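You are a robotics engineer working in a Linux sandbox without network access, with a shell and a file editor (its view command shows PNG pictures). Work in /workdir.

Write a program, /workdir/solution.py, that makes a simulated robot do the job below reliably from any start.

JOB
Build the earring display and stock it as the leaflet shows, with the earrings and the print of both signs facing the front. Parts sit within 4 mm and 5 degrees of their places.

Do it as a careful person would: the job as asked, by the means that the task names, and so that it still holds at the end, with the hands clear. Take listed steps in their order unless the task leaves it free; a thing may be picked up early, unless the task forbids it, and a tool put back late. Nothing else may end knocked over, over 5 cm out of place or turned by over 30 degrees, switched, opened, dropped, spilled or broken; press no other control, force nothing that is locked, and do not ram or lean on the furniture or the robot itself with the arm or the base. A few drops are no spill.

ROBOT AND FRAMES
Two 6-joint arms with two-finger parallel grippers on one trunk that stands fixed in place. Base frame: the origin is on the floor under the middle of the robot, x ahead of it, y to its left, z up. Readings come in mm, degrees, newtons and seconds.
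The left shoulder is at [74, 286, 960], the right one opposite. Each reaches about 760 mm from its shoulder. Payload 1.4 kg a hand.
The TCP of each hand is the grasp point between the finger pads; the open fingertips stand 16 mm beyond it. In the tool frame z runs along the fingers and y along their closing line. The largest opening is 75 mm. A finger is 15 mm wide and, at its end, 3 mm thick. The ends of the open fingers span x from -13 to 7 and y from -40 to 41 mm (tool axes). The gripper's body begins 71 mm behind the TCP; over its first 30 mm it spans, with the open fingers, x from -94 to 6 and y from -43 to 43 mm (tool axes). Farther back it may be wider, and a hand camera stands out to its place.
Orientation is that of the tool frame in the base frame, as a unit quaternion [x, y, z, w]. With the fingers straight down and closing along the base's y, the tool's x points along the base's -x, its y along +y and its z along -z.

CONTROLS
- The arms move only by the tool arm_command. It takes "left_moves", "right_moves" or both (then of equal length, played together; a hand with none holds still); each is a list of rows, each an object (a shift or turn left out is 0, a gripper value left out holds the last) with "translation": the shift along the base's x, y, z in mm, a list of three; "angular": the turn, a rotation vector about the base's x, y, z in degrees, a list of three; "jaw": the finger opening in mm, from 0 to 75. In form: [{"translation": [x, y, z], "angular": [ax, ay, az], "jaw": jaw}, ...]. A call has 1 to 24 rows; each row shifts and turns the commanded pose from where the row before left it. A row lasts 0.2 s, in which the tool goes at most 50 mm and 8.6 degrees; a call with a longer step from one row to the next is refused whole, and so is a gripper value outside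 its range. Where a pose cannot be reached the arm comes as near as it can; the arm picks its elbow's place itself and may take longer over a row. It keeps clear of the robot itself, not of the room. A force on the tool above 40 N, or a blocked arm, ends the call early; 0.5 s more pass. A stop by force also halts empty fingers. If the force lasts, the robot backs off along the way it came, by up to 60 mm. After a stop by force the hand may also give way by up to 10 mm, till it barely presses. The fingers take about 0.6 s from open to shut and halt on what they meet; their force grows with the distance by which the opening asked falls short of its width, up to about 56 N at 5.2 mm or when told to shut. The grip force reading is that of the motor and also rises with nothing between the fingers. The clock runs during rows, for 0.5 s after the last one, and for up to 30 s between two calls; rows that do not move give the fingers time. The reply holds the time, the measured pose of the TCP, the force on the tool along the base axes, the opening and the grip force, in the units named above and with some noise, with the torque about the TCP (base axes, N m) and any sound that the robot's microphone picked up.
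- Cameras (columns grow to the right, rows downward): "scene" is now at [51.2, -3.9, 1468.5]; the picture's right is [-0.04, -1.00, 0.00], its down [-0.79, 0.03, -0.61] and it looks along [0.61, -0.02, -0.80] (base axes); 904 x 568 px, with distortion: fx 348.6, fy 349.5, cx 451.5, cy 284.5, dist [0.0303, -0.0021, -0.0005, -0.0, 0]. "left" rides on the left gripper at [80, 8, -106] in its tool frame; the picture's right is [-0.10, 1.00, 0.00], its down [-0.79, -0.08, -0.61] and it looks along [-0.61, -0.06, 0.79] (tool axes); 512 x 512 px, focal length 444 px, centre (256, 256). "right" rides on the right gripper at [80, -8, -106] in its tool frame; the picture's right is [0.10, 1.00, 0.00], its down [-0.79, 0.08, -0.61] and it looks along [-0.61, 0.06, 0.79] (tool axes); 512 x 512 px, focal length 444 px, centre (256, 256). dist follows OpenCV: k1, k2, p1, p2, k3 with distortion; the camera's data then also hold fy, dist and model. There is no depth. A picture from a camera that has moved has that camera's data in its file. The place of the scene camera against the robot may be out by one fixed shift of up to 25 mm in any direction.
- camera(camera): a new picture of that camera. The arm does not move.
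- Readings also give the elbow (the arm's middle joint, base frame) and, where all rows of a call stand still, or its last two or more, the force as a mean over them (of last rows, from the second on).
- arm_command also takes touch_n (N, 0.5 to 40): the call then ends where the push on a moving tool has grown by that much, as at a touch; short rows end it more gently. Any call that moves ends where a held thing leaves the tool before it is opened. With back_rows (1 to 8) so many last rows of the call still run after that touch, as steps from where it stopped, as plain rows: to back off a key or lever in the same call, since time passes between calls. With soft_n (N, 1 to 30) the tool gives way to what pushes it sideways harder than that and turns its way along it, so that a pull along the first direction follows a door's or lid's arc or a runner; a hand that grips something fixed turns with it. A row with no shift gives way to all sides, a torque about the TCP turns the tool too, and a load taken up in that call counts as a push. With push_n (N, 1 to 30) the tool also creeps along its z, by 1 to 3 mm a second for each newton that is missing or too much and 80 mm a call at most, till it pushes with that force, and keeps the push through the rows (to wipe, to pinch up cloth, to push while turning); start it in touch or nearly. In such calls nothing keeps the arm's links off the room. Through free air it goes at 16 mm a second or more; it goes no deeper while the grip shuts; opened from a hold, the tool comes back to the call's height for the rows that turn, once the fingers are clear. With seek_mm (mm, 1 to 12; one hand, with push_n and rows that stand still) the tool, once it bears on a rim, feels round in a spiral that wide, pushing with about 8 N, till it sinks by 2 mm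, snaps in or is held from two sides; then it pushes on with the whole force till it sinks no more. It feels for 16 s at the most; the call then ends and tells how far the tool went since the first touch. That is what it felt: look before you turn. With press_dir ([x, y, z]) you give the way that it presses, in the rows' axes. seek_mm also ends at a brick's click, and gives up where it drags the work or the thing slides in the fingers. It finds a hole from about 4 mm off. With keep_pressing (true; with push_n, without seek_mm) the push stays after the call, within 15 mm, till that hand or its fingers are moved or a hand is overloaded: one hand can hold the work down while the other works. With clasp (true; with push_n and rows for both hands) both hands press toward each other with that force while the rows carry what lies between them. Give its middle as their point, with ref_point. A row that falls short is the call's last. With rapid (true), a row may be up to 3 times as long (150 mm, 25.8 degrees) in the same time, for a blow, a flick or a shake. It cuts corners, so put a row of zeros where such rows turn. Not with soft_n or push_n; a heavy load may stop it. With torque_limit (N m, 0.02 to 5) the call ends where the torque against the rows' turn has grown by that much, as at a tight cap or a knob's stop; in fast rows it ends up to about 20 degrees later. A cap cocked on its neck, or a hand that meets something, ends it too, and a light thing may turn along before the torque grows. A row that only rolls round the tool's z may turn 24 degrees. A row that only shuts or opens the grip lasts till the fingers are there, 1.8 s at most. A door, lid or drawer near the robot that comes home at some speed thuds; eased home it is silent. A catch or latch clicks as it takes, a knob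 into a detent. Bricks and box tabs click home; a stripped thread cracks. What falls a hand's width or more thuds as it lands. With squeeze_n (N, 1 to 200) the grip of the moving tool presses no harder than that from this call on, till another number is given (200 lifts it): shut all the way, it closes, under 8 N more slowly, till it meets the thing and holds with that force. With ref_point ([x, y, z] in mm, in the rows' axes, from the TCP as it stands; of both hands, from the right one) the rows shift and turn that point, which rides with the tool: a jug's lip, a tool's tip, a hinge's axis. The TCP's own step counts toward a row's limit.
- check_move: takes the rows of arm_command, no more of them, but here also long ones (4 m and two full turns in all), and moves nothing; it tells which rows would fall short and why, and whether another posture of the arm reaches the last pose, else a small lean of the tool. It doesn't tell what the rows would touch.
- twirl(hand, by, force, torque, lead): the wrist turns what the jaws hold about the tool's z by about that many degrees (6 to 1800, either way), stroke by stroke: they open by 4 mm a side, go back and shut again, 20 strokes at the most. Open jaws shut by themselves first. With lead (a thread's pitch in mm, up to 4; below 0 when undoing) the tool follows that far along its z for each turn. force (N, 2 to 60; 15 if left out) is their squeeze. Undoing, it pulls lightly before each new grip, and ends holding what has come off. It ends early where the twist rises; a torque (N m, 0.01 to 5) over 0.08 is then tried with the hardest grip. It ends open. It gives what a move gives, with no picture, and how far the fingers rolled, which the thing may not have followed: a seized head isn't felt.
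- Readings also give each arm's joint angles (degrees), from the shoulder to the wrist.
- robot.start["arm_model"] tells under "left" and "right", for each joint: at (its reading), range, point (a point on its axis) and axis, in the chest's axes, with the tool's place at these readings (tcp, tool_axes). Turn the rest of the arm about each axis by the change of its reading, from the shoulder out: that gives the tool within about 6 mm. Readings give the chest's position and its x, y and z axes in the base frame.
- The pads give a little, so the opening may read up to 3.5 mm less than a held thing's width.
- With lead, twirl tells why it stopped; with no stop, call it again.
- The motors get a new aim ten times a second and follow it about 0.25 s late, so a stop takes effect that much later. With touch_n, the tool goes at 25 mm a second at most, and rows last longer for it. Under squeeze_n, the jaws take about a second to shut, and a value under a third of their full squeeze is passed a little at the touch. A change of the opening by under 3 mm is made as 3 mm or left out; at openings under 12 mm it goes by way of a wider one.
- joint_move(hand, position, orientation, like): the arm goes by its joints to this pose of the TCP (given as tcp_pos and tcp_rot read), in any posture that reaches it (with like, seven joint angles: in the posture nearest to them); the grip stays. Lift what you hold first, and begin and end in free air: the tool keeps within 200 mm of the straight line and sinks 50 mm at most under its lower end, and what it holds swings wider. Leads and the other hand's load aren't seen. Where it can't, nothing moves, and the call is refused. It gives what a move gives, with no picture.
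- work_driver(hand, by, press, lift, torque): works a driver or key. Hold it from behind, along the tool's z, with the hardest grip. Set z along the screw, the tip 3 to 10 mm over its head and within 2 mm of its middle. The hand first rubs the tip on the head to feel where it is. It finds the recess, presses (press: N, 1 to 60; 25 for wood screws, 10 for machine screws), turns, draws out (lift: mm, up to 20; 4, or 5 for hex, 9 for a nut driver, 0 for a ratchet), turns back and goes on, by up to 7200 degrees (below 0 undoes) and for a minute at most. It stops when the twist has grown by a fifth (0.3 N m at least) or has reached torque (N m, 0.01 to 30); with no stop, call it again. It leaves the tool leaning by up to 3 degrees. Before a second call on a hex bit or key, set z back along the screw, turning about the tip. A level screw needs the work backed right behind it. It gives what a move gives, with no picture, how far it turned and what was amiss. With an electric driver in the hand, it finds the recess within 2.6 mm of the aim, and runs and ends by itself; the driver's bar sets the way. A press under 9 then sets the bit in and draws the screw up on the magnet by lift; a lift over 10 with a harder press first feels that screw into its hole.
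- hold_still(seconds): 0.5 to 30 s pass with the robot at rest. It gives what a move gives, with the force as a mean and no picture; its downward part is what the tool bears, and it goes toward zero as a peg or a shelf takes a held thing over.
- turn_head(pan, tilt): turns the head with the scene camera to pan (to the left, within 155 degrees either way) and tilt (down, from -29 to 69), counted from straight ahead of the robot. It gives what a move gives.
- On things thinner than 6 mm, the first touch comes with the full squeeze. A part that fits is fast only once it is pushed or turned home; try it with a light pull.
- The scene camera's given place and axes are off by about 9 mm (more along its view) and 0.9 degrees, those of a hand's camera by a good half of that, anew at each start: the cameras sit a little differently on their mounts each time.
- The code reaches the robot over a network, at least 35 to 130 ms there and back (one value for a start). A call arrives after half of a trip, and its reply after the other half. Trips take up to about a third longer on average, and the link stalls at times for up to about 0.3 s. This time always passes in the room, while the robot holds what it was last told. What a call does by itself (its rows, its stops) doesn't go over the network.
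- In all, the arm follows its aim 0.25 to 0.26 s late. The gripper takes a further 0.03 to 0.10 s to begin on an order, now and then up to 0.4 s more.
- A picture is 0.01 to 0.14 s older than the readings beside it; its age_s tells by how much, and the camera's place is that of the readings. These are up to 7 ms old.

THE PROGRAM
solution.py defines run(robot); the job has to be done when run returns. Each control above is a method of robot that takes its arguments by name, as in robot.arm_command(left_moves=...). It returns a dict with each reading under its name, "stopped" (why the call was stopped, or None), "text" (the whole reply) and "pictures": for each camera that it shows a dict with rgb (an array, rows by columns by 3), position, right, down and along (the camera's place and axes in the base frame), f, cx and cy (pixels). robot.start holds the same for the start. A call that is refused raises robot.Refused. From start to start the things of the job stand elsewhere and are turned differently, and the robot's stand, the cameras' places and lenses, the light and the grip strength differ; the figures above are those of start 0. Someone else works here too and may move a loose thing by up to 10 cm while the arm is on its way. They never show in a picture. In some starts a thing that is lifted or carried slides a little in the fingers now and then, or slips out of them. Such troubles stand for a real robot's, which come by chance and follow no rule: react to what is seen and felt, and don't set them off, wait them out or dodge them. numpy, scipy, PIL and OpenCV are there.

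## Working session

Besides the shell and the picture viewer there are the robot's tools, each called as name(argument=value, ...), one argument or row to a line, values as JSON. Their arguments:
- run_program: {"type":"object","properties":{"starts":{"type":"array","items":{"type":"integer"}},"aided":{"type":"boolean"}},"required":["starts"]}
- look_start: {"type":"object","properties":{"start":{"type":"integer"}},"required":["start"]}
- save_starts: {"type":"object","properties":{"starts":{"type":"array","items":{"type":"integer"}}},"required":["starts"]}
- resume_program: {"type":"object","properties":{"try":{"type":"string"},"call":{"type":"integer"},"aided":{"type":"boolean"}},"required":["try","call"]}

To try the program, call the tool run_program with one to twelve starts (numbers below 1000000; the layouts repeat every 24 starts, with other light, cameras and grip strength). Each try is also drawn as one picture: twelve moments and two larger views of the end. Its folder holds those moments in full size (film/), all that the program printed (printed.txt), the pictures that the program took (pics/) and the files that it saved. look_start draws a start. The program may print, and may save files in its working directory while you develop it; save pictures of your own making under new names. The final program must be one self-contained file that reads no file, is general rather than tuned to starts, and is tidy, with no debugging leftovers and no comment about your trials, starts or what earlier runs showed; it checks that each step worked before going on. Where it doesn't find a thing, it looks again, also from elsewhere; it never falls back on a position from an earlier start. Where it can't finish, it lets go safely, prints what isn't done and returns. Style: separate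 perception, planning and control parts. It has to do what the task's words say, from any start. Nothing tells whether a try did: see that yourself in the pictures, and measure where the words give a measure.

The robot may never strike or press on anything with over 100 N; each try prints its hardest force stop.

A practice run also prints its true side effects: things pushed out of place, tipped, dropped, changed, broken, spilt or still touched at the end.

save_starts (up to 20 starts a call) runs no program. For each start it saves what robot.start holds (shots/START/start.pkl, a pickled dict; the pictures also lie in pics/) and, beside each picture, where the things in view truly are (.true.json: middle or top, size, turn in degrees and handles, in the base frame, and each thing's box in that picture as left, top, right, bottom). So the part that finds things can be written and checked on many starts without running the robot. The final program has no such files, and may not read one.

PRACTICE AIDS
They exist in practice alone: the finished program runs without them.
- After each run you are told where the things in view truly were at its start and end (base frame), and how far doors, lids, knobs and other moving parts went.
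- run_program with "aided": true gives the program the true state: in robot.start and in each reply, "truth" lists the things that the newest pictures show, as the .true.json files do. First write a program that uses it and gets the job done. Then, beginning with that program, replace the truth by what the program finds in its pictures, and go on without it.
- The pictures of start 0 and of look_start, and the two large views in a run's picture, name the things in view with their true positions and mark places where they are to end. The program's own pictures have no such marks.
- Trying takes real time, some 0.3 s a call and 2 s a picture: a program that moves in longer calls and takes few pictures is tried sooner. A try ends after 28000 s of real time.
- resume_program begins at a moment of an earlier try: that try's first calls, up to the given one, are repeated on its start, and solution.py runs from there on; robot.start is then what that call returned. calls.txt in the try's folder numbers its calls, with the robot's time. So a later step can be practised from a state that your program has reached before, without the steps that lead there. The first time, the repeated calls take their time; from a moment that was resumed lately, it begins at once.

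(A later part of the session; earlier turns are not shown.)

```bash
cd /workdir/dev; ls; wc -l src/*; ls ../runs | tail -5
```

```text
a2.py
all.sh
all2.sh
bench25.png
benches0.png
benches1.png
bn.py
build.py
c1.py
c2.py
c3.py
cal1.pkl
cal2.pkl
cal3.pkl
cl.py
cl2.py
collect.py
d20.py
dg.py
dv.py
e1.py
e10.py
e2.py
e3.py
e4.py
e5.py
e6.py
e7.py
e8.py
e9.py
ed.py
edges.py
exp.py
f0.py
f1.py
f2.py
fake.py
fake2.py
fan.py
fc.py
g0.py
geo0.py
geo1.py
jl.py
k1.py
k2.py
k3.py
k4.py
kin0.py
lay.py
layouts.pkl
le.py
le2.py
lib.py
ln.py
ln2.py
m0.py
m1.py
m2.py
m3.py
m4.py
m5.py
m6.py
m7.py
mounts.pkl
p1.py
pathchk.py
pk.py
placed.pkl
q1.py
q2.py
q3.py
q4.py
q5.py
q6.py
q7.py
q8.py
q9.py
r1.py
r2.py
r3.py
r4.py
r5.py
r6.py
r7.py
reach.py
rec.py
rf.py
s0.py
s1.py
s2.py
s3.py
s4.py
sh.py
sheet.py
short.py
src
src_035
src_036
src_038
st1.py
st2.py
surveys.pkl
t0.py
t1.py
t10.py
t11.py
t12.py
t2.py
t3.py
t4.py
t5.py
t6.py
t7.py
t8.py
t9.py
tl.py
tq.py
v0.py
w1.py
w2.py
w3.py
xlib.py
y1.py
y2.py
y3.py
y4.py
z1.py
z2.py
   120 src/a_geometry.py
   319 src/b_models.py
   211 src/c_belief.py
   296 src/d_vision.py
   230 src/e_survey.py
   280 src/f_planning.py
   142 src/f_seats.py
   206 src/f_workplace.py
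   199 src/g_control.py
   501 src/h_skills.py
   166 src/i_sliding.py
   213 src/j_job.py
  2883 total
039_start18
039_start19
039_start20
039_start21
039_start22
```

```bash
cd /workdir/dev; cat src/f_planning.py
```

```text
# ======================================================================================
# Planning: clearance, routes, viewpoints and grips
# ======================================================================================

FAR = 45.
JAW_PLAY = 16.
STAND_OFF, LIFT = 32., 30.
FORK_OPEN, FORK_NARROW, FORK_DEPTH = 25., 6., 9.
ROBOT_BODY = Shape([((-300, -470, 0), (163, 470, 852)), ((-100, -60, 0), (90, 60, 1600))], [])


def room_to_body(hand, postures, opening):
    points, radii = arm_cloud(hand, postures, opening)
    return (ROBOT_BODY.distance(points.reshape(-1, 3)).reshape(len(postures), -1) - radii)[:, :-4].min(1)


class Space:
    """Everything that one arm, and what it holds, could run into."""

    def __init__(self, belief, hand, fence, ignore=(), alone=False):
        self.belief, self.hand = belief, hand
        held = belief.riders(hand)
        self.load = np.vstack([np.zeros((0, 3))] + [carry(belief.relative(name, hand), shape_of(name).points[::3])
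                                                    for name in held if name not in ignore])
        self.solids = [(shape_of(name), inverse(belief.world(name)))
                       for name in belief.things() if name not in held and name not in ignore]
        self.solids += [(shape, np.eye(4)) for shape in (fence, ROBOT_BODY) if shape]
        self.top = belief.world('table')[2, 3]
        self.balls, self.radii = np.zeros((0, 3)), np.zeros(0)
        if not alone:
            self.avoid_other_arm(belief.true_joints(OTHER[hand]))

    def avoid_other_arm(self, q):
        other = OTHER[self.hand]
        balls, radii = arm_cloud(other, q, self.belief.opening[other])
        keep = (radii > 0) | (np.arange(len(radii)) % 7 == 0)
        self.balls, self.radii = np.vstack([self.balls, balls[keep]]), np.r_[self.radii, radii[keep] + 14]

    def cloud(self, postures, opening):
        points, radii = arm_cloud(self.hand, postures, opening)
        return (np.concatenate([carry(tool_pose(self.hand, postures), self.load), points], 1),
                np.r_[np.zeros(len(self.load)), radii])

    def room_to_other_arm(self, postures, opening):
        points, radii = self.cloud(postures, opening)
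        keep = (radii > 0) | (np.arange(len(radii)) % 5 == 0)
        apart = cdist(points[:, keep].reshape(-1, 3), self.balls) - self.radii
        return (apart.min(1, initial=FAR + 60).reshape(len(postures), -1) - radii[keep]).min(1)

    def room(self, points, radii):
        """The least distance to the table and the solids, up to FAR, for each of many clouds of balls."""
        every, every_radius = points.reshape(-1, 3), np.tile(radii, len(points))
        room = np.minimum(every[:, 2] - self.top - every_radius + 4 * (every_radius == 0), FAR)
        for shape, to_shape in self.solids:
            local = carry(to_shape, every)
            near = (np.abs(local - shape.middle) - shape.size / 2).max(1) - every_radius < room
            if shape is ROBOT_BODY:
                near &= np.tile(np.arange(len(radii)) < len(radii) - 4, len(points))
            room[near] = np.minimum(room[near], shape.distance(local[near]) - every_radius[near])
        return room.reshape(len(points), -1).min(1)

    def clearance(self, postures, opening):
        room = self.room(*self.cloud(postures, opening))
        return np.minimum(room, self.room_to_other_arm(postures, opening)) if len(self.balls) else room

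    def slack(self, postures):
        """By how many degrees the joints are from their limits, and the elbow from the robot's neck."""
        elbow = np.abs(arm_links(self.hand, postures)[2][..., :2])
        to_neck = length((elbow - ROBOT_BODY.high[1, :2]).clip(0)) - 55
        return np.minimum(joint_slack(self.belief.as_read(self.hand, postures)), to_neck / 4)

    def reach(self, tools):
        return self.slack(joints_for(self.hand, tools))


JOINT_COST = np.array([8, 8, 7, 4, 3, 2.])


def travel(q0, q1):
    """Roughly how far the hand goes between two postures."""
    return length((q1 - q0) * JOINT_COST)


def route(space, start, goal, opening):
    """Postures to go through, by straight moves of the joints, from start to goal."""
    ends = np.array([start, goal])
    end_room, end_places = space.clearance(ends, opening), tool_pose(space.hand, ends)[:, :3, 3]
    for margin in (28, 18, 10, 6):
        def free(a, b):
            postures = np.linspace(a, b, int(travel(a, b) / 14) + 2)
            away = cdist(tool_pose(space.hand, postures)[:, :3, 3], end_places)
            needed = np.minimum(margin, (end_room - 2 + .25 * (away - 8).clip(0)).min(1))
            return all((space.clearance(postures[k::4], opening) > needed[k::4]).all()
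                       for k in range(min(4, len(postures))))

        path = [start, goal] if free(start, goal) else detour(space, start, goal, free)
        if path:
            k = 0
            while k < len(path) - 2:
                if free(path[k], path[k + 2]):
                    del path[k + 1]
                else:
                    k += 1
            return path[1:]
    raise NoWay(f'no free way for the {space.hand} arm')


def detour(space, start, goal, free):
    """Grows a tree of free moves from each end, mostly upward and back, until the two meet."""
    trees = [[start]], [[goal]]
    for attempt in range(160):
        tree, other_tree = trees[attempt % 2], trees[1 - attempt % 2]
        branch = tree[0 if attempt < 16 else RANDOM.integers(len(tree))]
        lift = pose(RANDOM.normal((-25, 0, 55), 10 + min(attempt, 45)))
        q = joints_for(space.hand, lift @ tool_pose(space.hand, branch[-1]))
        q[3:] += RANDOM.normal(0, min(attempt / 2, 18), 3)
        q[2] = max(q[2], JOINT_LOW[2] + 6)
        if attempt > 16 and attempt % 6 < 2:
            q = branch[-1] + RANDOM.uniform(0, .6, 6) ** 2 * (PARKED[space.hand] - branch[-1])
        if space.slack(q) < 1 or not free(branch[-1], q):
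            continue
        tree.append(branch + [q])
        for other in sorted(other_tree, key=lambda path: travel(path[-1], q))[:2] + other_tree[-1:]:
            if free(q, other[-1]):
                path = tree[-1] + other[::-1]
                return path[::-1] if attempt % 2 else path
    return None


def viewpoints(space, target, opening, near=170, far=380):
    """Free postures from which the hand's camera has the target in the open part of its picture."""
    count = 12000
    heading, down = RANDOM.uniform(-130, 130, count), RANDOM.uniform(8, 80, count)
    angles = np.c_[heading, down + 90, RANDOM.normal(90, 22, count)]
    aside = np.c_[RANDOM.normal(8, 6, count), RANDOM.normal(0, 6, count)]
    sight = Rotation.from_euler('ZYZ', angles, degrees=True)
    cameras = np.tile(np.eye(4), (count, 1, 1))
    cameras[:, :3, :3] = (sight * Rotation.from_euler('XY', -aside, degrees=True)).as_matrix()
    cameras[:, :3, 3] = target - sight.apply(Z) * RANDOM.uniform(near, far, (count, 1))
    postures = joints_for(space.hand, cameras @ inverse(space.belief.local[f'{space.hand} camera']))
    postures, free = postures[(space.slack(postures) > 5) & (np.abs(postures[:, 4]) < 70)], []
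    for first in range(0, len(postures), 150):
        if len(free) < 60:
            free += list(postures[first:first + 150][space.clearance(postures[first:first + 150], opening) > 24])
    return free[:60]


def foresee(belief, hand, q, names):
    """The belief as sure as it would be after a picture from this posture, and how many dots that would show."""
    belief = belief.copy()
    belief.set_joints(hand, belief.as_read(hand, q))
    spots = dots_of_things(belief, [View(belief, hand)], names)
    information = spots.by_state.T * (.35 * spots.weight) @ spots.by_state
    belief.cov = np.linalg.solve(np.eye(len(information)) + belief.cov @ information, belief.cov)
    return belief, len(spots.weight)


def doubt_after(belief, hand, q, names, concern):
    belief, count = foresee(belief, hand, q, names)
    rows = concern(belief)
    return np.sqrt(np.trace(rows @ belief.cov @ rows.T)) * (1 + 40 / (10 + count))


def ranked_views(space, target, names, concern, **distances):
    """Postures for a look at the named things, the most telling first."""
    belief, hand = space.belief, space.hand
    postures = viewpoints(space, target, belief.opening[hand], **distances)
    here = belief.true_joints(hand)
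    return sorted(postures, key=lambda q: doubt_after(belief, hand, q, names, concern) * (1 + travel(here, q) / 5000))


def pinch(point, tilt, across, flip):
    """Tool pose that pinches a plate along 'across', leaning in its plane, with the lowest corner at the point."""
    along = np.cross(across, Z)
    z = np.sin(tilt * RAD) * along - np.cos(tilt * RAD) * Z
    y = flip * across
    return pose(point - TIP * z + 6 * abs(np.sin(tilt * RAD)) * Z, np.c_[np.cross(y, z), y, z])


@functools.cache
def grips_for(kind):
    """Tool poses in the part's own axes, and their costs."""
    shape = SHAPES[kind]
    if kind == 'side':
        grips = [(pinch(np.array([0, y, z]), -tilt, X, -1), np.hypot(y - 28, z - 55) / 25 + abs(tilt - 40) / 25)
                 for tilt in (20, 30, 40, 50, 60, 65, 70)
                 for y, z in ((35, 75), (25, 55), (10, 52), (-5, 48), (-12, 36), (-16, 49))]
    else:
        bite, offsets, reach = {'card': (14, (0, -8, 8), 8), 'price': (14, (0, -8, 8), 8),
                                'header': (20, (0, -20, 20, -40, 40, -60, 60), 25),
                                'shelf': (10, (0, -15, 15, -30, 30, -45, 45, -70, 70), 20)}[kind]
        grips = [(pinch(np.array([x, 0, shape.size[2] - bite]), tilt, Y, flip), abs(x) / reach + abs(tilt) / 15)
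                 for x in offsets for tilt in range(-56, 57, 8) for flip in (1, -1)]
    poses, costs = (np.array(column) for column in zip(*grips))
    points, radii = hand_cloud(np.array([poses, poses @ shift(z=-STAND_OFF)]), thickness_of(kind) + JAW_PLAY)
    room = (shape.distance(points.reshape(-1, 3)).reshape(points.shape[:-1]) - radii).min((0, 2))
    return poses[room > 3.5], (costs + 3 / room.clip(3.5))[room > 3.5]


def as_gripped(belief, name):
    """The pose by which a thing is taken.  A card that leans in a shelf is taken with an upright hand."""
    if belief.parent[name] not in SHELVES:
        return belief.world(name)
    standing = belief.world(belief.parent[name]) @ upright(belief, name)
    return pose(carry(belief.world(name), 30 * Z) - carry(standing, 30 * Z)) @ standing


def fetching(belief, name, grips):
    """The tool poses on the way of picking a thing up, each with the play of the jaws there."""
    tools = as_gripped(belief, name) @ grips
    return [(tools, JAW_PLAY), (tools @ shift(z=-STAND_OFF), JAW_PLAY), (shift(z=LIFT) @ tools, 0)]


def delivering(goals, grips):
    tools = goals[..., None, :, :] @ grips
    return [(some, 0) for some in tools[:-1]] + [(tools[-1], JAW_PLAY), (tools[-1] @ shift(z=-STAND_OFF), JAW_PLAY)]


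def awkwardness(space, thickness, stages, costs):
    """Adds to the grips' costs how near they come to the joints' limits and to things; infinite if too near."""
    costs = costs.copy()
    postures = [joints_for(space.hand, tools) for tools, _ in stages]
    for slack in map(space.slack, postures):
        costs += np.where(slack > 1.5, 3 / slack.clip(1.5), np.inf)
    for some, (_, play) in zip(postures, stages):
        able = np.isfinite(costs)
        if able.any():
            room = space.clearance(some[able], thickness + play)
            costs[able] += np.where(room > 3.5, 3 / room.clip(3.5), np.inf)
    return costs


def easiest(belief, fence, name, thickness, poses, stages, costs):
    """The cost, hand and tool pose that do best through all stages."""
    choices = []
    for hand in HANDS:
        total = awkwardness(Space(belief, hand, fence, ignore=[name], alone=True), thickness, stages, costs)
        choices.append((total.min(), hand, poses[total.argmin()]))
    return min(choices, key=lambda choice: choice[0])


def choose_grip(belief, fence, name, goals, toe=(0, 0, 0)):
    """The cost, hand and grip that suit best both where a thing is and at the goals; near its toe if possible."""
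    poses, costs = grips_for(kind_of(name))
    return easiest(belief, fence, name, thickness_of(name), poses,
                   fetching(belief, name, poses) + delivering(np.array(goals), poses),
                   costs + length(poses[:, :2, 3] - toe[:2]) / 70)


def choose_jaw(space, thickness, tool):
    """How wide the jaws open round a thing, to have about as much room outside as inside."""
    postures = joints_for(space.hand, np.array([tool @ shift(z=-back) for back in (7, 20, STAND_OFF)]))
    return max(thickness + JAW_PLAY + np.arange(0, 17, 4),
               key=lambda jaw: min((jaw - thickness) / 2, space.clearance(postures, jaw).min()))


def way_out(space, tool, opening):
    """Where to draw the hand back to, in the plane of its pads: clear of all things, and best along its fingers."""
    angles, ways = grid(range(-60, 61, 20), (STAND_OFF, 1.5 * STAND_OFF)).T
    steps = -np.c_[np.sin(angles * RAD), 0 * angles, np.cos(angles * RAD)] * ways[:, None]
    tools = np.array([[tool @ pose(share * step) for share in (.25, .5, .75, 1)] for step in steps])
    postures = joints_for(space.hand, tools)
    merit = space.clearance(postures.reshape(-1, 6), opening).reshape(-1, 4).clip(max=6).sum(1)
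    merit += space.clearance(postures[:, -1], 0).clip(max=12) + 2 * space.slack(postures).min(1).clip(max=1)
    return tools[(merit - np.abs(angles) / 15 - ways / 12).argmax(), -1]


def choose_fork(belief, fence, card):
    """The cost, hand and pose, in the upright card's axes, of open fingers that straddle its top.

    Under the header the hand has to lean to the front.
    """
    point = Z * (SHAPES['card'].size[2] - FORK_DEPTH)
    cases = grid(range(-40, 41, 8), (1, -1), range(0, 21, 4))
    poses = np.array([turn_about(point + Z * FORK_DEPTH / 2, X, lean) @ pinch(point, tilt, Y, flip)
                      for tilt, flip, lean in cases])
    here = belief.world(belief.parent[card]) @ upright(belief, card)
    stages = [(shift(z=height) @ here @ poses, 3) for height in (0, STAND_OFF)]
    stages += [(here @ poses @ turn_about(HUB, Z, roll), FORK_NARROW + 3 - FORK_OPEN) for roll in (-11, 11)]
    return easiest(belief, fence, card, FORK_OPEN, poses, stages, np.abs(cases[:, 0]) / 25 + cases[:, 2] / 60)
```

```bash
cd /workdir/dev; cat src/f_seats.py src/f_workplace.py
```

```text
# ======================================================================================
# Planning: where each part belongs and how it goes in
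# ======================================================================================

class Seat:
    """A part's place, given by where its two lower ends come to rest in what holds it.

    The seat's axes: x along the part, y across it, z up.  Nothing is chamfered, so the part goes in
    aslant: the end called 'end' (-1 or 1 along x) comes first, with the other one higher by 'rise'.
    """

    def __init__(self, name, ends, depth, rise):
        self.name, self.kind, self.ends, self.depth, self.rise = name, kind_of(name), ends, depth, rise
        self.holders = list(dict.fromkeys(holder for holder, _ in ends))
        self.bridges = len(self.holders) == 2
        self.half = SIDE_X if self.bridges else SHAPES[self.kind].size[:2].max() / 2
        self.axes = turn(Z, 90 if self.kind == 'side' else 0)
        self.parent = 'base' if self.bridges else self.holders[0]
        self.roll = {'shelf': -4, 'header': 3}.get(self.kind, 0)
        self.feels = X + Y if self.kind == 'shelf' else Y
        self.hover, self.end = 7, 1

    def stages(self):
        """The header goes into the sides' notches first; then its own notches go over the sides."""
        if self.kind != 'header':
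            return [self]
        lower_ends = [(holder, point - HALVING_DEPTH * Z) for holder, point in self.ends]
        halving = Seat(self.name, lower_ends, HALVING_DEPTH, 5)
        halving.feels, halving.hover, halving.roll, halving.end = X, 4, 0, self.end
        return [self, halving]

    def frame(self, belief):
        a, b = (carry(belief.world(holder), np.array(point)) for holder, point in self.ends)
        x = (b - a) / length(b - a)
        y = np.cross(Z, x) / length(np.cross(Z, x))
        return pose((a + b) / 2, np.c_[x, y, np.cross(x, y)])

    def part(self, belief):
        """The part's pose in the seat's axes."""
        return inverse(self.frame(belief)) @ belief.world(self.name) @ self.axes

    def tilt(self, belief):
        return gap(np.eye(4), self.part(belief))[3:]

    def placed(self, belief, part=np.eye(4)):
        """The part's pose in the room, from its pose in the seat's axes."""
        return self.frame(belief) @ part @ self.axes.T

    def tip(self, end):
        return X * self.half * end

    def miss(self, belief, end):
        """How far one end of the part is from its place."""
        holder, point = self.ends[end > 0]
        way = carry(belief.world(self.name) @ self.axes, self.tip(end)) - carry(belief.world(holder), np.array(point))
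        return way @ self.frame(belief)[:3, :3]

    def caught(self, belief, end):
        along, across, height = self.miss(belief, end)
        return abs(along) < 20 and abs(across) < 2.5 and -15 < height < self.depth - 2.5

    def holds(self, belief):
        return self.caught(belief, -1) and self.caught(belief, 1)

    def possible(self, belief):
        """No end can lie deeper than its place, nor below the rim unless it is in line."""
        misses = [self.miss(belief, end) for end in (-1, 1)]
        return all(z > -2.5 and (z > self.depth - 4 or abs(y) < 3.5) for _, y, z in misses if self.kind != 'header')

    def home(self, belief, end):
        """Where one end of the part belongs, in the seat's axes; leaning holders shift it a little."""
        holder, point = self.ends[end > 0]
        return carry(inverse(self.frame(belief)) @ belief.world(holder), np.array(point)) - self.tip(end)

    def slanted(self, end, place, other_y, other_z, roll=0):
        """A pose in the seat's axes, given the shift of one end and the other end's y and z."""
        yaw, pitch = np.degrees(end * (place[1:] - np.array([other_y, other_z])) / 2 / self.half)
        return pose(place + self.tip(end)) @ turn(Z, yaw) @ turn(Y, -pitch) @ turn(X, roll) @ pose(-self.tip(end))

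    def landing(self, end):
        """Where an end is set down: off its place to the side from which an edge of it catches."""
        if self.kind == 'shelf':
            return np.array([2.2 * end, 1.2 if self.ends[0][1][2] == STEP_TOP[-1] else 2.2, 0])
        return self.feels * (end, 1, 0) * 1.5 if self.bridges else -X * end * 7.

    def approach(self, height):
        place = self.landing(self.end) + Z * (self.depth + height)
        return self.slanted(self.end, place, place[1], place[2] + self.rise, self.roll)

    def goals(self, belief):
        return np.array([self.placed(belief, self.approach(25)), self.placed(belief, self.approach(-4)),
                         self.stages()[-1].placed(belief)])

    def best_grip(self, belief, fence):
        """The cost, hand and grip for putting the part in; also settles which end goes in first."""
        choices = []
        for self.end in (-1, 1):
            toe = carry(self.axes, self.tip(self.end))
            choices.append((*choose_grip(belief, fence, self.name, self.goals(belief), toe), self.end))
        *choice, self.end = min(choices, key=lambda choice: choice[0])
        return choice

    def sensitivity(self, belief):
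        """How the two ends' misses change with the state."""
        return np.vstack([(transfer(self.axes @ pose(self.tip(end))) @ belief.sensitivity(self.name, holder))[:3]
                          for end, (holder, _) in zip((-1, 1), self.ends)])

    def concern(self, belief):
        return self.sensitivity(belief) * np.c_[[1 if self.bridges else .6, 1, .7] * 2]

    def bind(self, belief):
        """Takes in that both ends of the part lie in their places, up to their play."""
        belief.take_in(self.sensitivity(belief), -np.r_[self.miss(belief, -1), self.miss(belief, 1)], (.7, 1, .4) * 2)
        if self.kind == 'shelf':
            belief.take_in(belief.sensitivity(self.name, 'base')[3:4], -self.tilt(belief)[:1], [.15])


def slot_seat(name, holder, x, y, rise):
    kind = kind_of(name)
    along = (Y if kind == 'side' else X) * SHAPES[kind].size[:2].max() / 2
    middle = np.array([x, y, shape_of(holder).size[2] - SLOT_DEPTH[kind]])
    return Seat(name, [(holder, middle - along), (holder, middle + along)], SLOT_DEPTH[kind], rise)


def shelf_seat(name, level):
    return Seat(name, [(side, (0, TENON_Y[level], STEP_TOP[level])) for side in SIDES], TENON_HEIGHT, 20)


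def header_seat():
    return Seat('header', [(side, (0, NOTCH_Y, NOTCH_FLOOR)) for side in SIDES], POST_TOP - NOTCH_FLOOR, 14)


def seats_in_order(belief, colours):
    """The leaflet's steps.  The farthest shelf gets the easiest seat, and the cards go in from the top row down."""
    shelves = sorted(SHELVES, key=lambda name: -belief.spot(name)[0])
    seats = [slot_seat(SIDES[way > 0], 'base', way * SIDE_X, SIDE_Y, 18) for way in (1, -1)]
    seats += [shelf_seat(name, level) for level, name in enumerate(shelves)]
    cards = list(CARDS)
    for level, way in itertools.product((2, 1, 0), (1, -1)):
        cards.remove(card := next(name for name in cards if colours[name] == STOCK[level][way > 0]))
        seats.append(slot_seat(card, shelves[level], way * CARD_X, 0, 11))
    return seats + [slot_seat('price', 'base', 0, PRICE_Y, 12), header_seat()]
# ======================================================================================
# Planning: bringing the work within reach
# ======================================================================================
# The base, and the signs at the back of the card rest, may come beyond the reach of an upright hand.

FACING = -90.
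GYRATION = 130.
STRIDE = np.array([1, 1, GYRATION * RAD])
SIGN_REACH = 480.
PULL_LEAD = 50.
RIM_FROM, RIM_TO, RIM_BITE = SIDE_X + 3.5, 115., 10.


def overhang(bench, name, spots):
    return bench.beyond_front(carry(flat(spots), shape_of(name).footprint())).max(-1)


def nearer_hand(belief, name):
    return min(HANDS, key=lambda hand: length(belief.world(name)[:3, 3] - ROOT[hand]))


def handle_of_rest(belief):
    """The part by which the card rest is drawn near: the card nearest to its middle."""
    cards = [name for name in CARDS if belief.parent[name] == 'card rest']
    return min(cards, key=lambda name: length(belief.local[name][:2, 3]), default='header')


def drawn_spots(belief):
    return np.array([spot_of(belief.world('card rest') @ shift(y=-pull)) for pull in range(0, 166, 15)])


def choose_drawn_spot(belief, bench, seat):
    """How far to draw the card rest toward the robot for a part at its back to go into its seat."""
    spots = drawn_spots(belief)
    cost = np.arange(len(spots)) / 8 + ((overhang(bench, 'card rest', spots) - 45).clip(0) / 22) ** 2
    cost += (20 - apart('card rest', spots, 'base', belief.spot('base'))).clip(0) ** 2 / 8
    grip = np.array([min(seat.best_grip(belief.moved('card rest', spot), bench.fence)[0], 40 + off)
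                     for spot, off in zip(spots, length(spots - likely_drawn_spot(belief)) / 10)])
    # The pull may end a little short.
    return spots[(cost + .7 * grip + .3 * np.r_[grip[0], grip[:-1]]).argmin()]


def likely_drawn_spot(belief):
    spots, root = drawn_spots(belief), ROOT[nearer_hand(belief, 'card rest')]
    headers = (flat(spots) @ belief.local['header'])[:, :2, 3]
    return spots[np.abs(length(headers - root[:2]) - SIGN_REACH).argmin()]


def choose_workplace(belief, bench, seats):
    """The spot for the base at which every seat is well within the reach of the hand that fetches its part."""
    near = likely_drawn_spot(belief)
    spots = grid(np.arange(355, 481, 15), np.arange(-160, 161, 15), FACING + np.arange(-12, 13, 3))
    gaps = np.min([apart('base', spots, 'card rest', belief.spot('card rest')), apart('base', spots, 'card rest', near),
                   apart('base', spots, 'side rest', belief.spot('side rest')) - 25], axis=0)
    over = overhang(bench, 'base', spots)
    able = (gaps > 18) & (gaps < 130) & (over < 65)
    if not able.any():
        raise Setback('the table has no room for the base within reach')
    spots, cost = spots[able], ((over + 8).clip(0) / 16)[able] ** 1.5 + ((30 - gaps).clip(0) / 6)[able] ** 2
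    plan, stocker = belief.moved('base', spots[cost.argmin()]), nearer_hand(belief, 'card rest')
    for seat in seats:
        if seat.name == handle_of_rest(belief):
            plan = plan.moved('card rest', near)
        hand = stocker if plan.parent[seat.name] == 'card rest' else OTHER[stocker]
        cost = cost + seat_costs(plan, bench.fence, hand, seat, spots)
        plan.put(seat.name, seat.parent, inverse(plan.world(seat.parent)) @ seat.placed(plan), np.zeros(6))
    return spots[cost.argmin()]


def seat_costs(belief, fence, hand, seat, spots):
    """How awkward it is for a hand to fill a seat, for each of many spots of the base."""
    def space_of(name):
        strangers = set(belief.things()) - set(belief.family(name))
        return Space(belief, hand, fence, ignore=strangers | {seat.name}, alone=True)

    (grips, costs), thickness = grips_for(seat.kind), thickness_of(seat.name)
    if seat.kind != 'shelf':
        costs = awkwardness(space_of(seat.name), thickness, fetching(belief, seat.name, grips), costs / 3)
    display, best = space_of('base'), np.full(len(spots), {'card': 9., 'shelf': 30.}.get(seat.kind, 60.))
    for seat.end in (-1, 1):
        stages = delivering(seat.goals(belief), grips)
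        room = np.min([display.room(*hand_cloud(tools, thickness + play)) for tools, play in stages], axis=0)
        able = np.flatnonzero(np.isfinite(costs) & (room > 4))
        tools = inverse(belief.world('base')) @ np.array([tools[able] for tools, _ in stages])
        slack = display.reach(belief.on_table(spots)[:, None, None] @ tools).min(1)
        best = np.minimum(best, (costs[able] + 40 / (slack - 1).clip(2) + (3 - slack).clip(0)).min(1, initial=99))
    return best


def slide_path(belief, bench, goal):
    """Spots that take the base to its goal, clear of the rests and of most shelves, turning near the robot."""
    start = belief.spot('base')
    others = [name for name in belief.things() if belief.parent[name] == 'table' and name != 'base']
    swing = wrap(goal[2] - start[2])
    best = None
    for swing in [swing] + [swing - 360 * np.sign(swing)] * int(abs(swing) > 150):
        end = np.r_[goal[:2], start[2] + swing]
        vias, scatter = np.linspace(start, end, 4)[1:3], np.array([50, 50, 10 + abs(swing) / 3])
        for _ in range(6):
            trials = vias + np.r_[np.zeros((1, 2, 3)), RANDOM.normal(0, 1, (120, 2, 3)) * scatter]
            keys = [np.tile(start, (len(trials), 1)), trials[:, 0], trials[:, 1], np.tile(end, (len(trials), 1))]
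            paths = np.concatenate([np.linspace(a, b, 12, axis=1)[:, 1:] for a, b in zip(keys, keys[1:])], 1)
            steps = np.diff(paths, axis=1, prepend=keys[0][:, None]) * STRIDE
            bother = 1 + ((overhang(bench, 'base', paths) - 30).clip(0) / 15) ** 2
            cost = (np.abs(steps[..., 2]) * (paths[..., 0] - 490).clip(0) / 40).sum(1)
            for name in others:
                room = apart('base', paths, name, belief.spot(name))
                if kind_of(name) == 'shelf':
                    cost += 12 * (15 - room.min(1)).clip(0, 20)
                else:
                    bother += ((20 - room).clip(0) / 6) ** 2
            cost += (length(steps) * bother).sum(1)
            vias, scatter = trials[cost.argmin()], scatter * .6
        if best is None or cost.min() < best[0]:
            best = cost.min(), [start, *vias, end]
    return path_through(*best[1])


def path_through(*spots):
    keys = np.array(spots) * STRIDE
    return np.vstack([keys[0]] + [dots(a, b, 8)[1:] for a, b in zip(keys, keys[1:])]) / STRIDE


def stride(spot, goals):
    """The slide from a spot to others, with the turn told as the way that a thing's rim goes."""
    way = goals - spot
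    way[..., 2] = wrap(way[..., 2])
    return way * STRIDE


def in_the_way(belief, name, spots, path):
    """How much nearer than it should a shelf lies to the base's path, and to its goal."""
    along = np.min([apart(name, spots, 'base', spot) for spot in path[::-3]], axis=0)
    return np.maximum(10 - along, 22 - apart(name, spots, 'base', path[-1]))


def parking_spots(belief, bench, name, path):
    """Spots on the bare table where a shelf is out of the base's way and easy to pick up again, the best first."""
    yaws = FACING + np.array([0, -15, 15, -30, 30, 70, 90, 110])
    spots = grid(np.arange(300, 661, 5), np.arange(-500, 560, 15), yaws)
    room = bench.room(carry(flat(spots), shape_of(name).footprint(25))).min(-1)
    spots, room = spots[room > 0], room[room > 0]
    room = np.minimum(room + 4, 4 - in_the_way(belief, name, spots, path))
    for other in belief.things():
        if belief.parent[other] == 'table' and other not in (name, 'base'):
            room = np.minimum(room, apart(name, spots, other, belief.spot(other)) - 8)
    turned = np.abs(wrap(spots[:, 2] - belief.spot(name)[2], 180))
    reach = np.min([((length(spots[:, :2] - ROOT[hand][:2]) - 400).clip(0) / 60) ** 2
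                    + 2 * (hand == nearer_hand(belief, 'card rest')) for hand in HANDS], axis=0)
    spots = spots[room > 4][(25 / room.clip(1, 25) + turned / 60 + reach)[room > 4].argsort()]
    return spots[np.unique(np.geomspace(1, len(spots), 40).astype(int)) - 1] if len(spots) else spots


def rim_grips(lean):
    """Tool poses, in the base's axes, with one finger in a long slot and the other one outside; they lean outward."""
    cases = grid((-1, 1), (-52, -26, 0, 26, 52), range(-45, 46, 9), (1, -1))
    grips = np.array([pinch(np.array([way * (RIM_FROM + RIM_TO) / 2, SIDE_Y + along, 20 - RIM_BITE]), tilt, X, flip)
                      for way, along, tilt, flip in cases])
    points, radii = hand_cloud(grips, RIM_TO - RIM_FROM)
    sunk = (points[..., 2] - radii < 23) & (np.abs(points[..., 0]) - radii < RIM_TO - 5)
    in_slot = (np.abs(points[..., 1] - SIDE_Y) < 66) & (np.abs(points[..., 0]) - radii > RIM_FROM - 6.2)
    fits = (in_slot | ~sunk).all(1) & ((points[..., 2] - radii).min(1) > 18 - RIM_BITE - 2)
    return np.array([shift(z=lean / 7) @ turn_about(np.array([way * RIM_FROM, 0, 20 - RIM_BITE]), Y, way * lean) @ grip
                     for way, grip in zip(cases[fits, 0], grips[fits])])


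def pushers():
    """Tool poses, in the card rest's axes, with the back of a finger at the middle of its front face."""
    point = np.array([0, -SHAPES['card rest'].size[1] / 2 - 4.5, 7])
    return np.array([pinch(point, tilt, Y, flip) for tilt in range(-24, 25, 8) for flip in (1, -1)])


def choose_hold(belief, fence, name, holds, opening, path, least_slack=12):
    """The hand and hold that can take a thing farthest along its path, and how many spots far."""
    choices = []
    for hand in HANDS:
        space = Space(belief, hand, fence, ignore=[name], alone=True)
        # The motors' aim runs ahead of a hand that pulls, and it too has to keep clear of the robot.
        space.solids.append((ROBOT_BODY, shift(x=-PULL_LEAD * (path[-1, 0] < path[0, 0]))))
        tools = belief.on_table(path)[:, None] @ holds
        postures = joints_for(hand, tools)
        slack = np.minimum.accumulate(np.minimum(space.slack(postures), space.reach(shift(z=35) @ tools)), axis=0)
        counts = (slack > least_slack).sum(0)
        last = counts - 1, np.arange(len(holds))
        comfort = np.minimum(slack[last], 25) / 8 + np.minimum(room_to_body(hand, postures[last], opening), 130) / 25
        for k in np.argsort(-counts - comfort)[:60]:
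            if counts[k] > 1:
                free = np.minimum.accumulate(space.clearance(postures[:counts[k]:2, k], opening)) > 7
                count = min(counts[k], 2 * free.sum())
                choices.append((count + comfort[k], hand, holds[k], count))
    choices = [choice for choice in choices if choice[3] > 1]
    if not choices:
        raise NoWay(f'no hold on the {name} is in reach')
    return max(choices, key=lambda choice: choice[0])[1:]


def choose_rim_grip(belief, fence, path):
    """The hand, grip and count of spots for a pull on the base, and the squeeze.

    A far base gets a short first pull by a leaning hand, which would tip it if it squeezed hard.
    """
    for lean, least_slack in ((0, 12), (7, 8), (13, 3)):
        with contextlib.suppress(NoWay):
            hold = choose_hold(belief, fence, 'base', rim_grips(lean), 40, path[:9 if lean else None], least_slack)
            return *hold, 20 if lean else 200
    raise NoWay('the base is out of reach')
```

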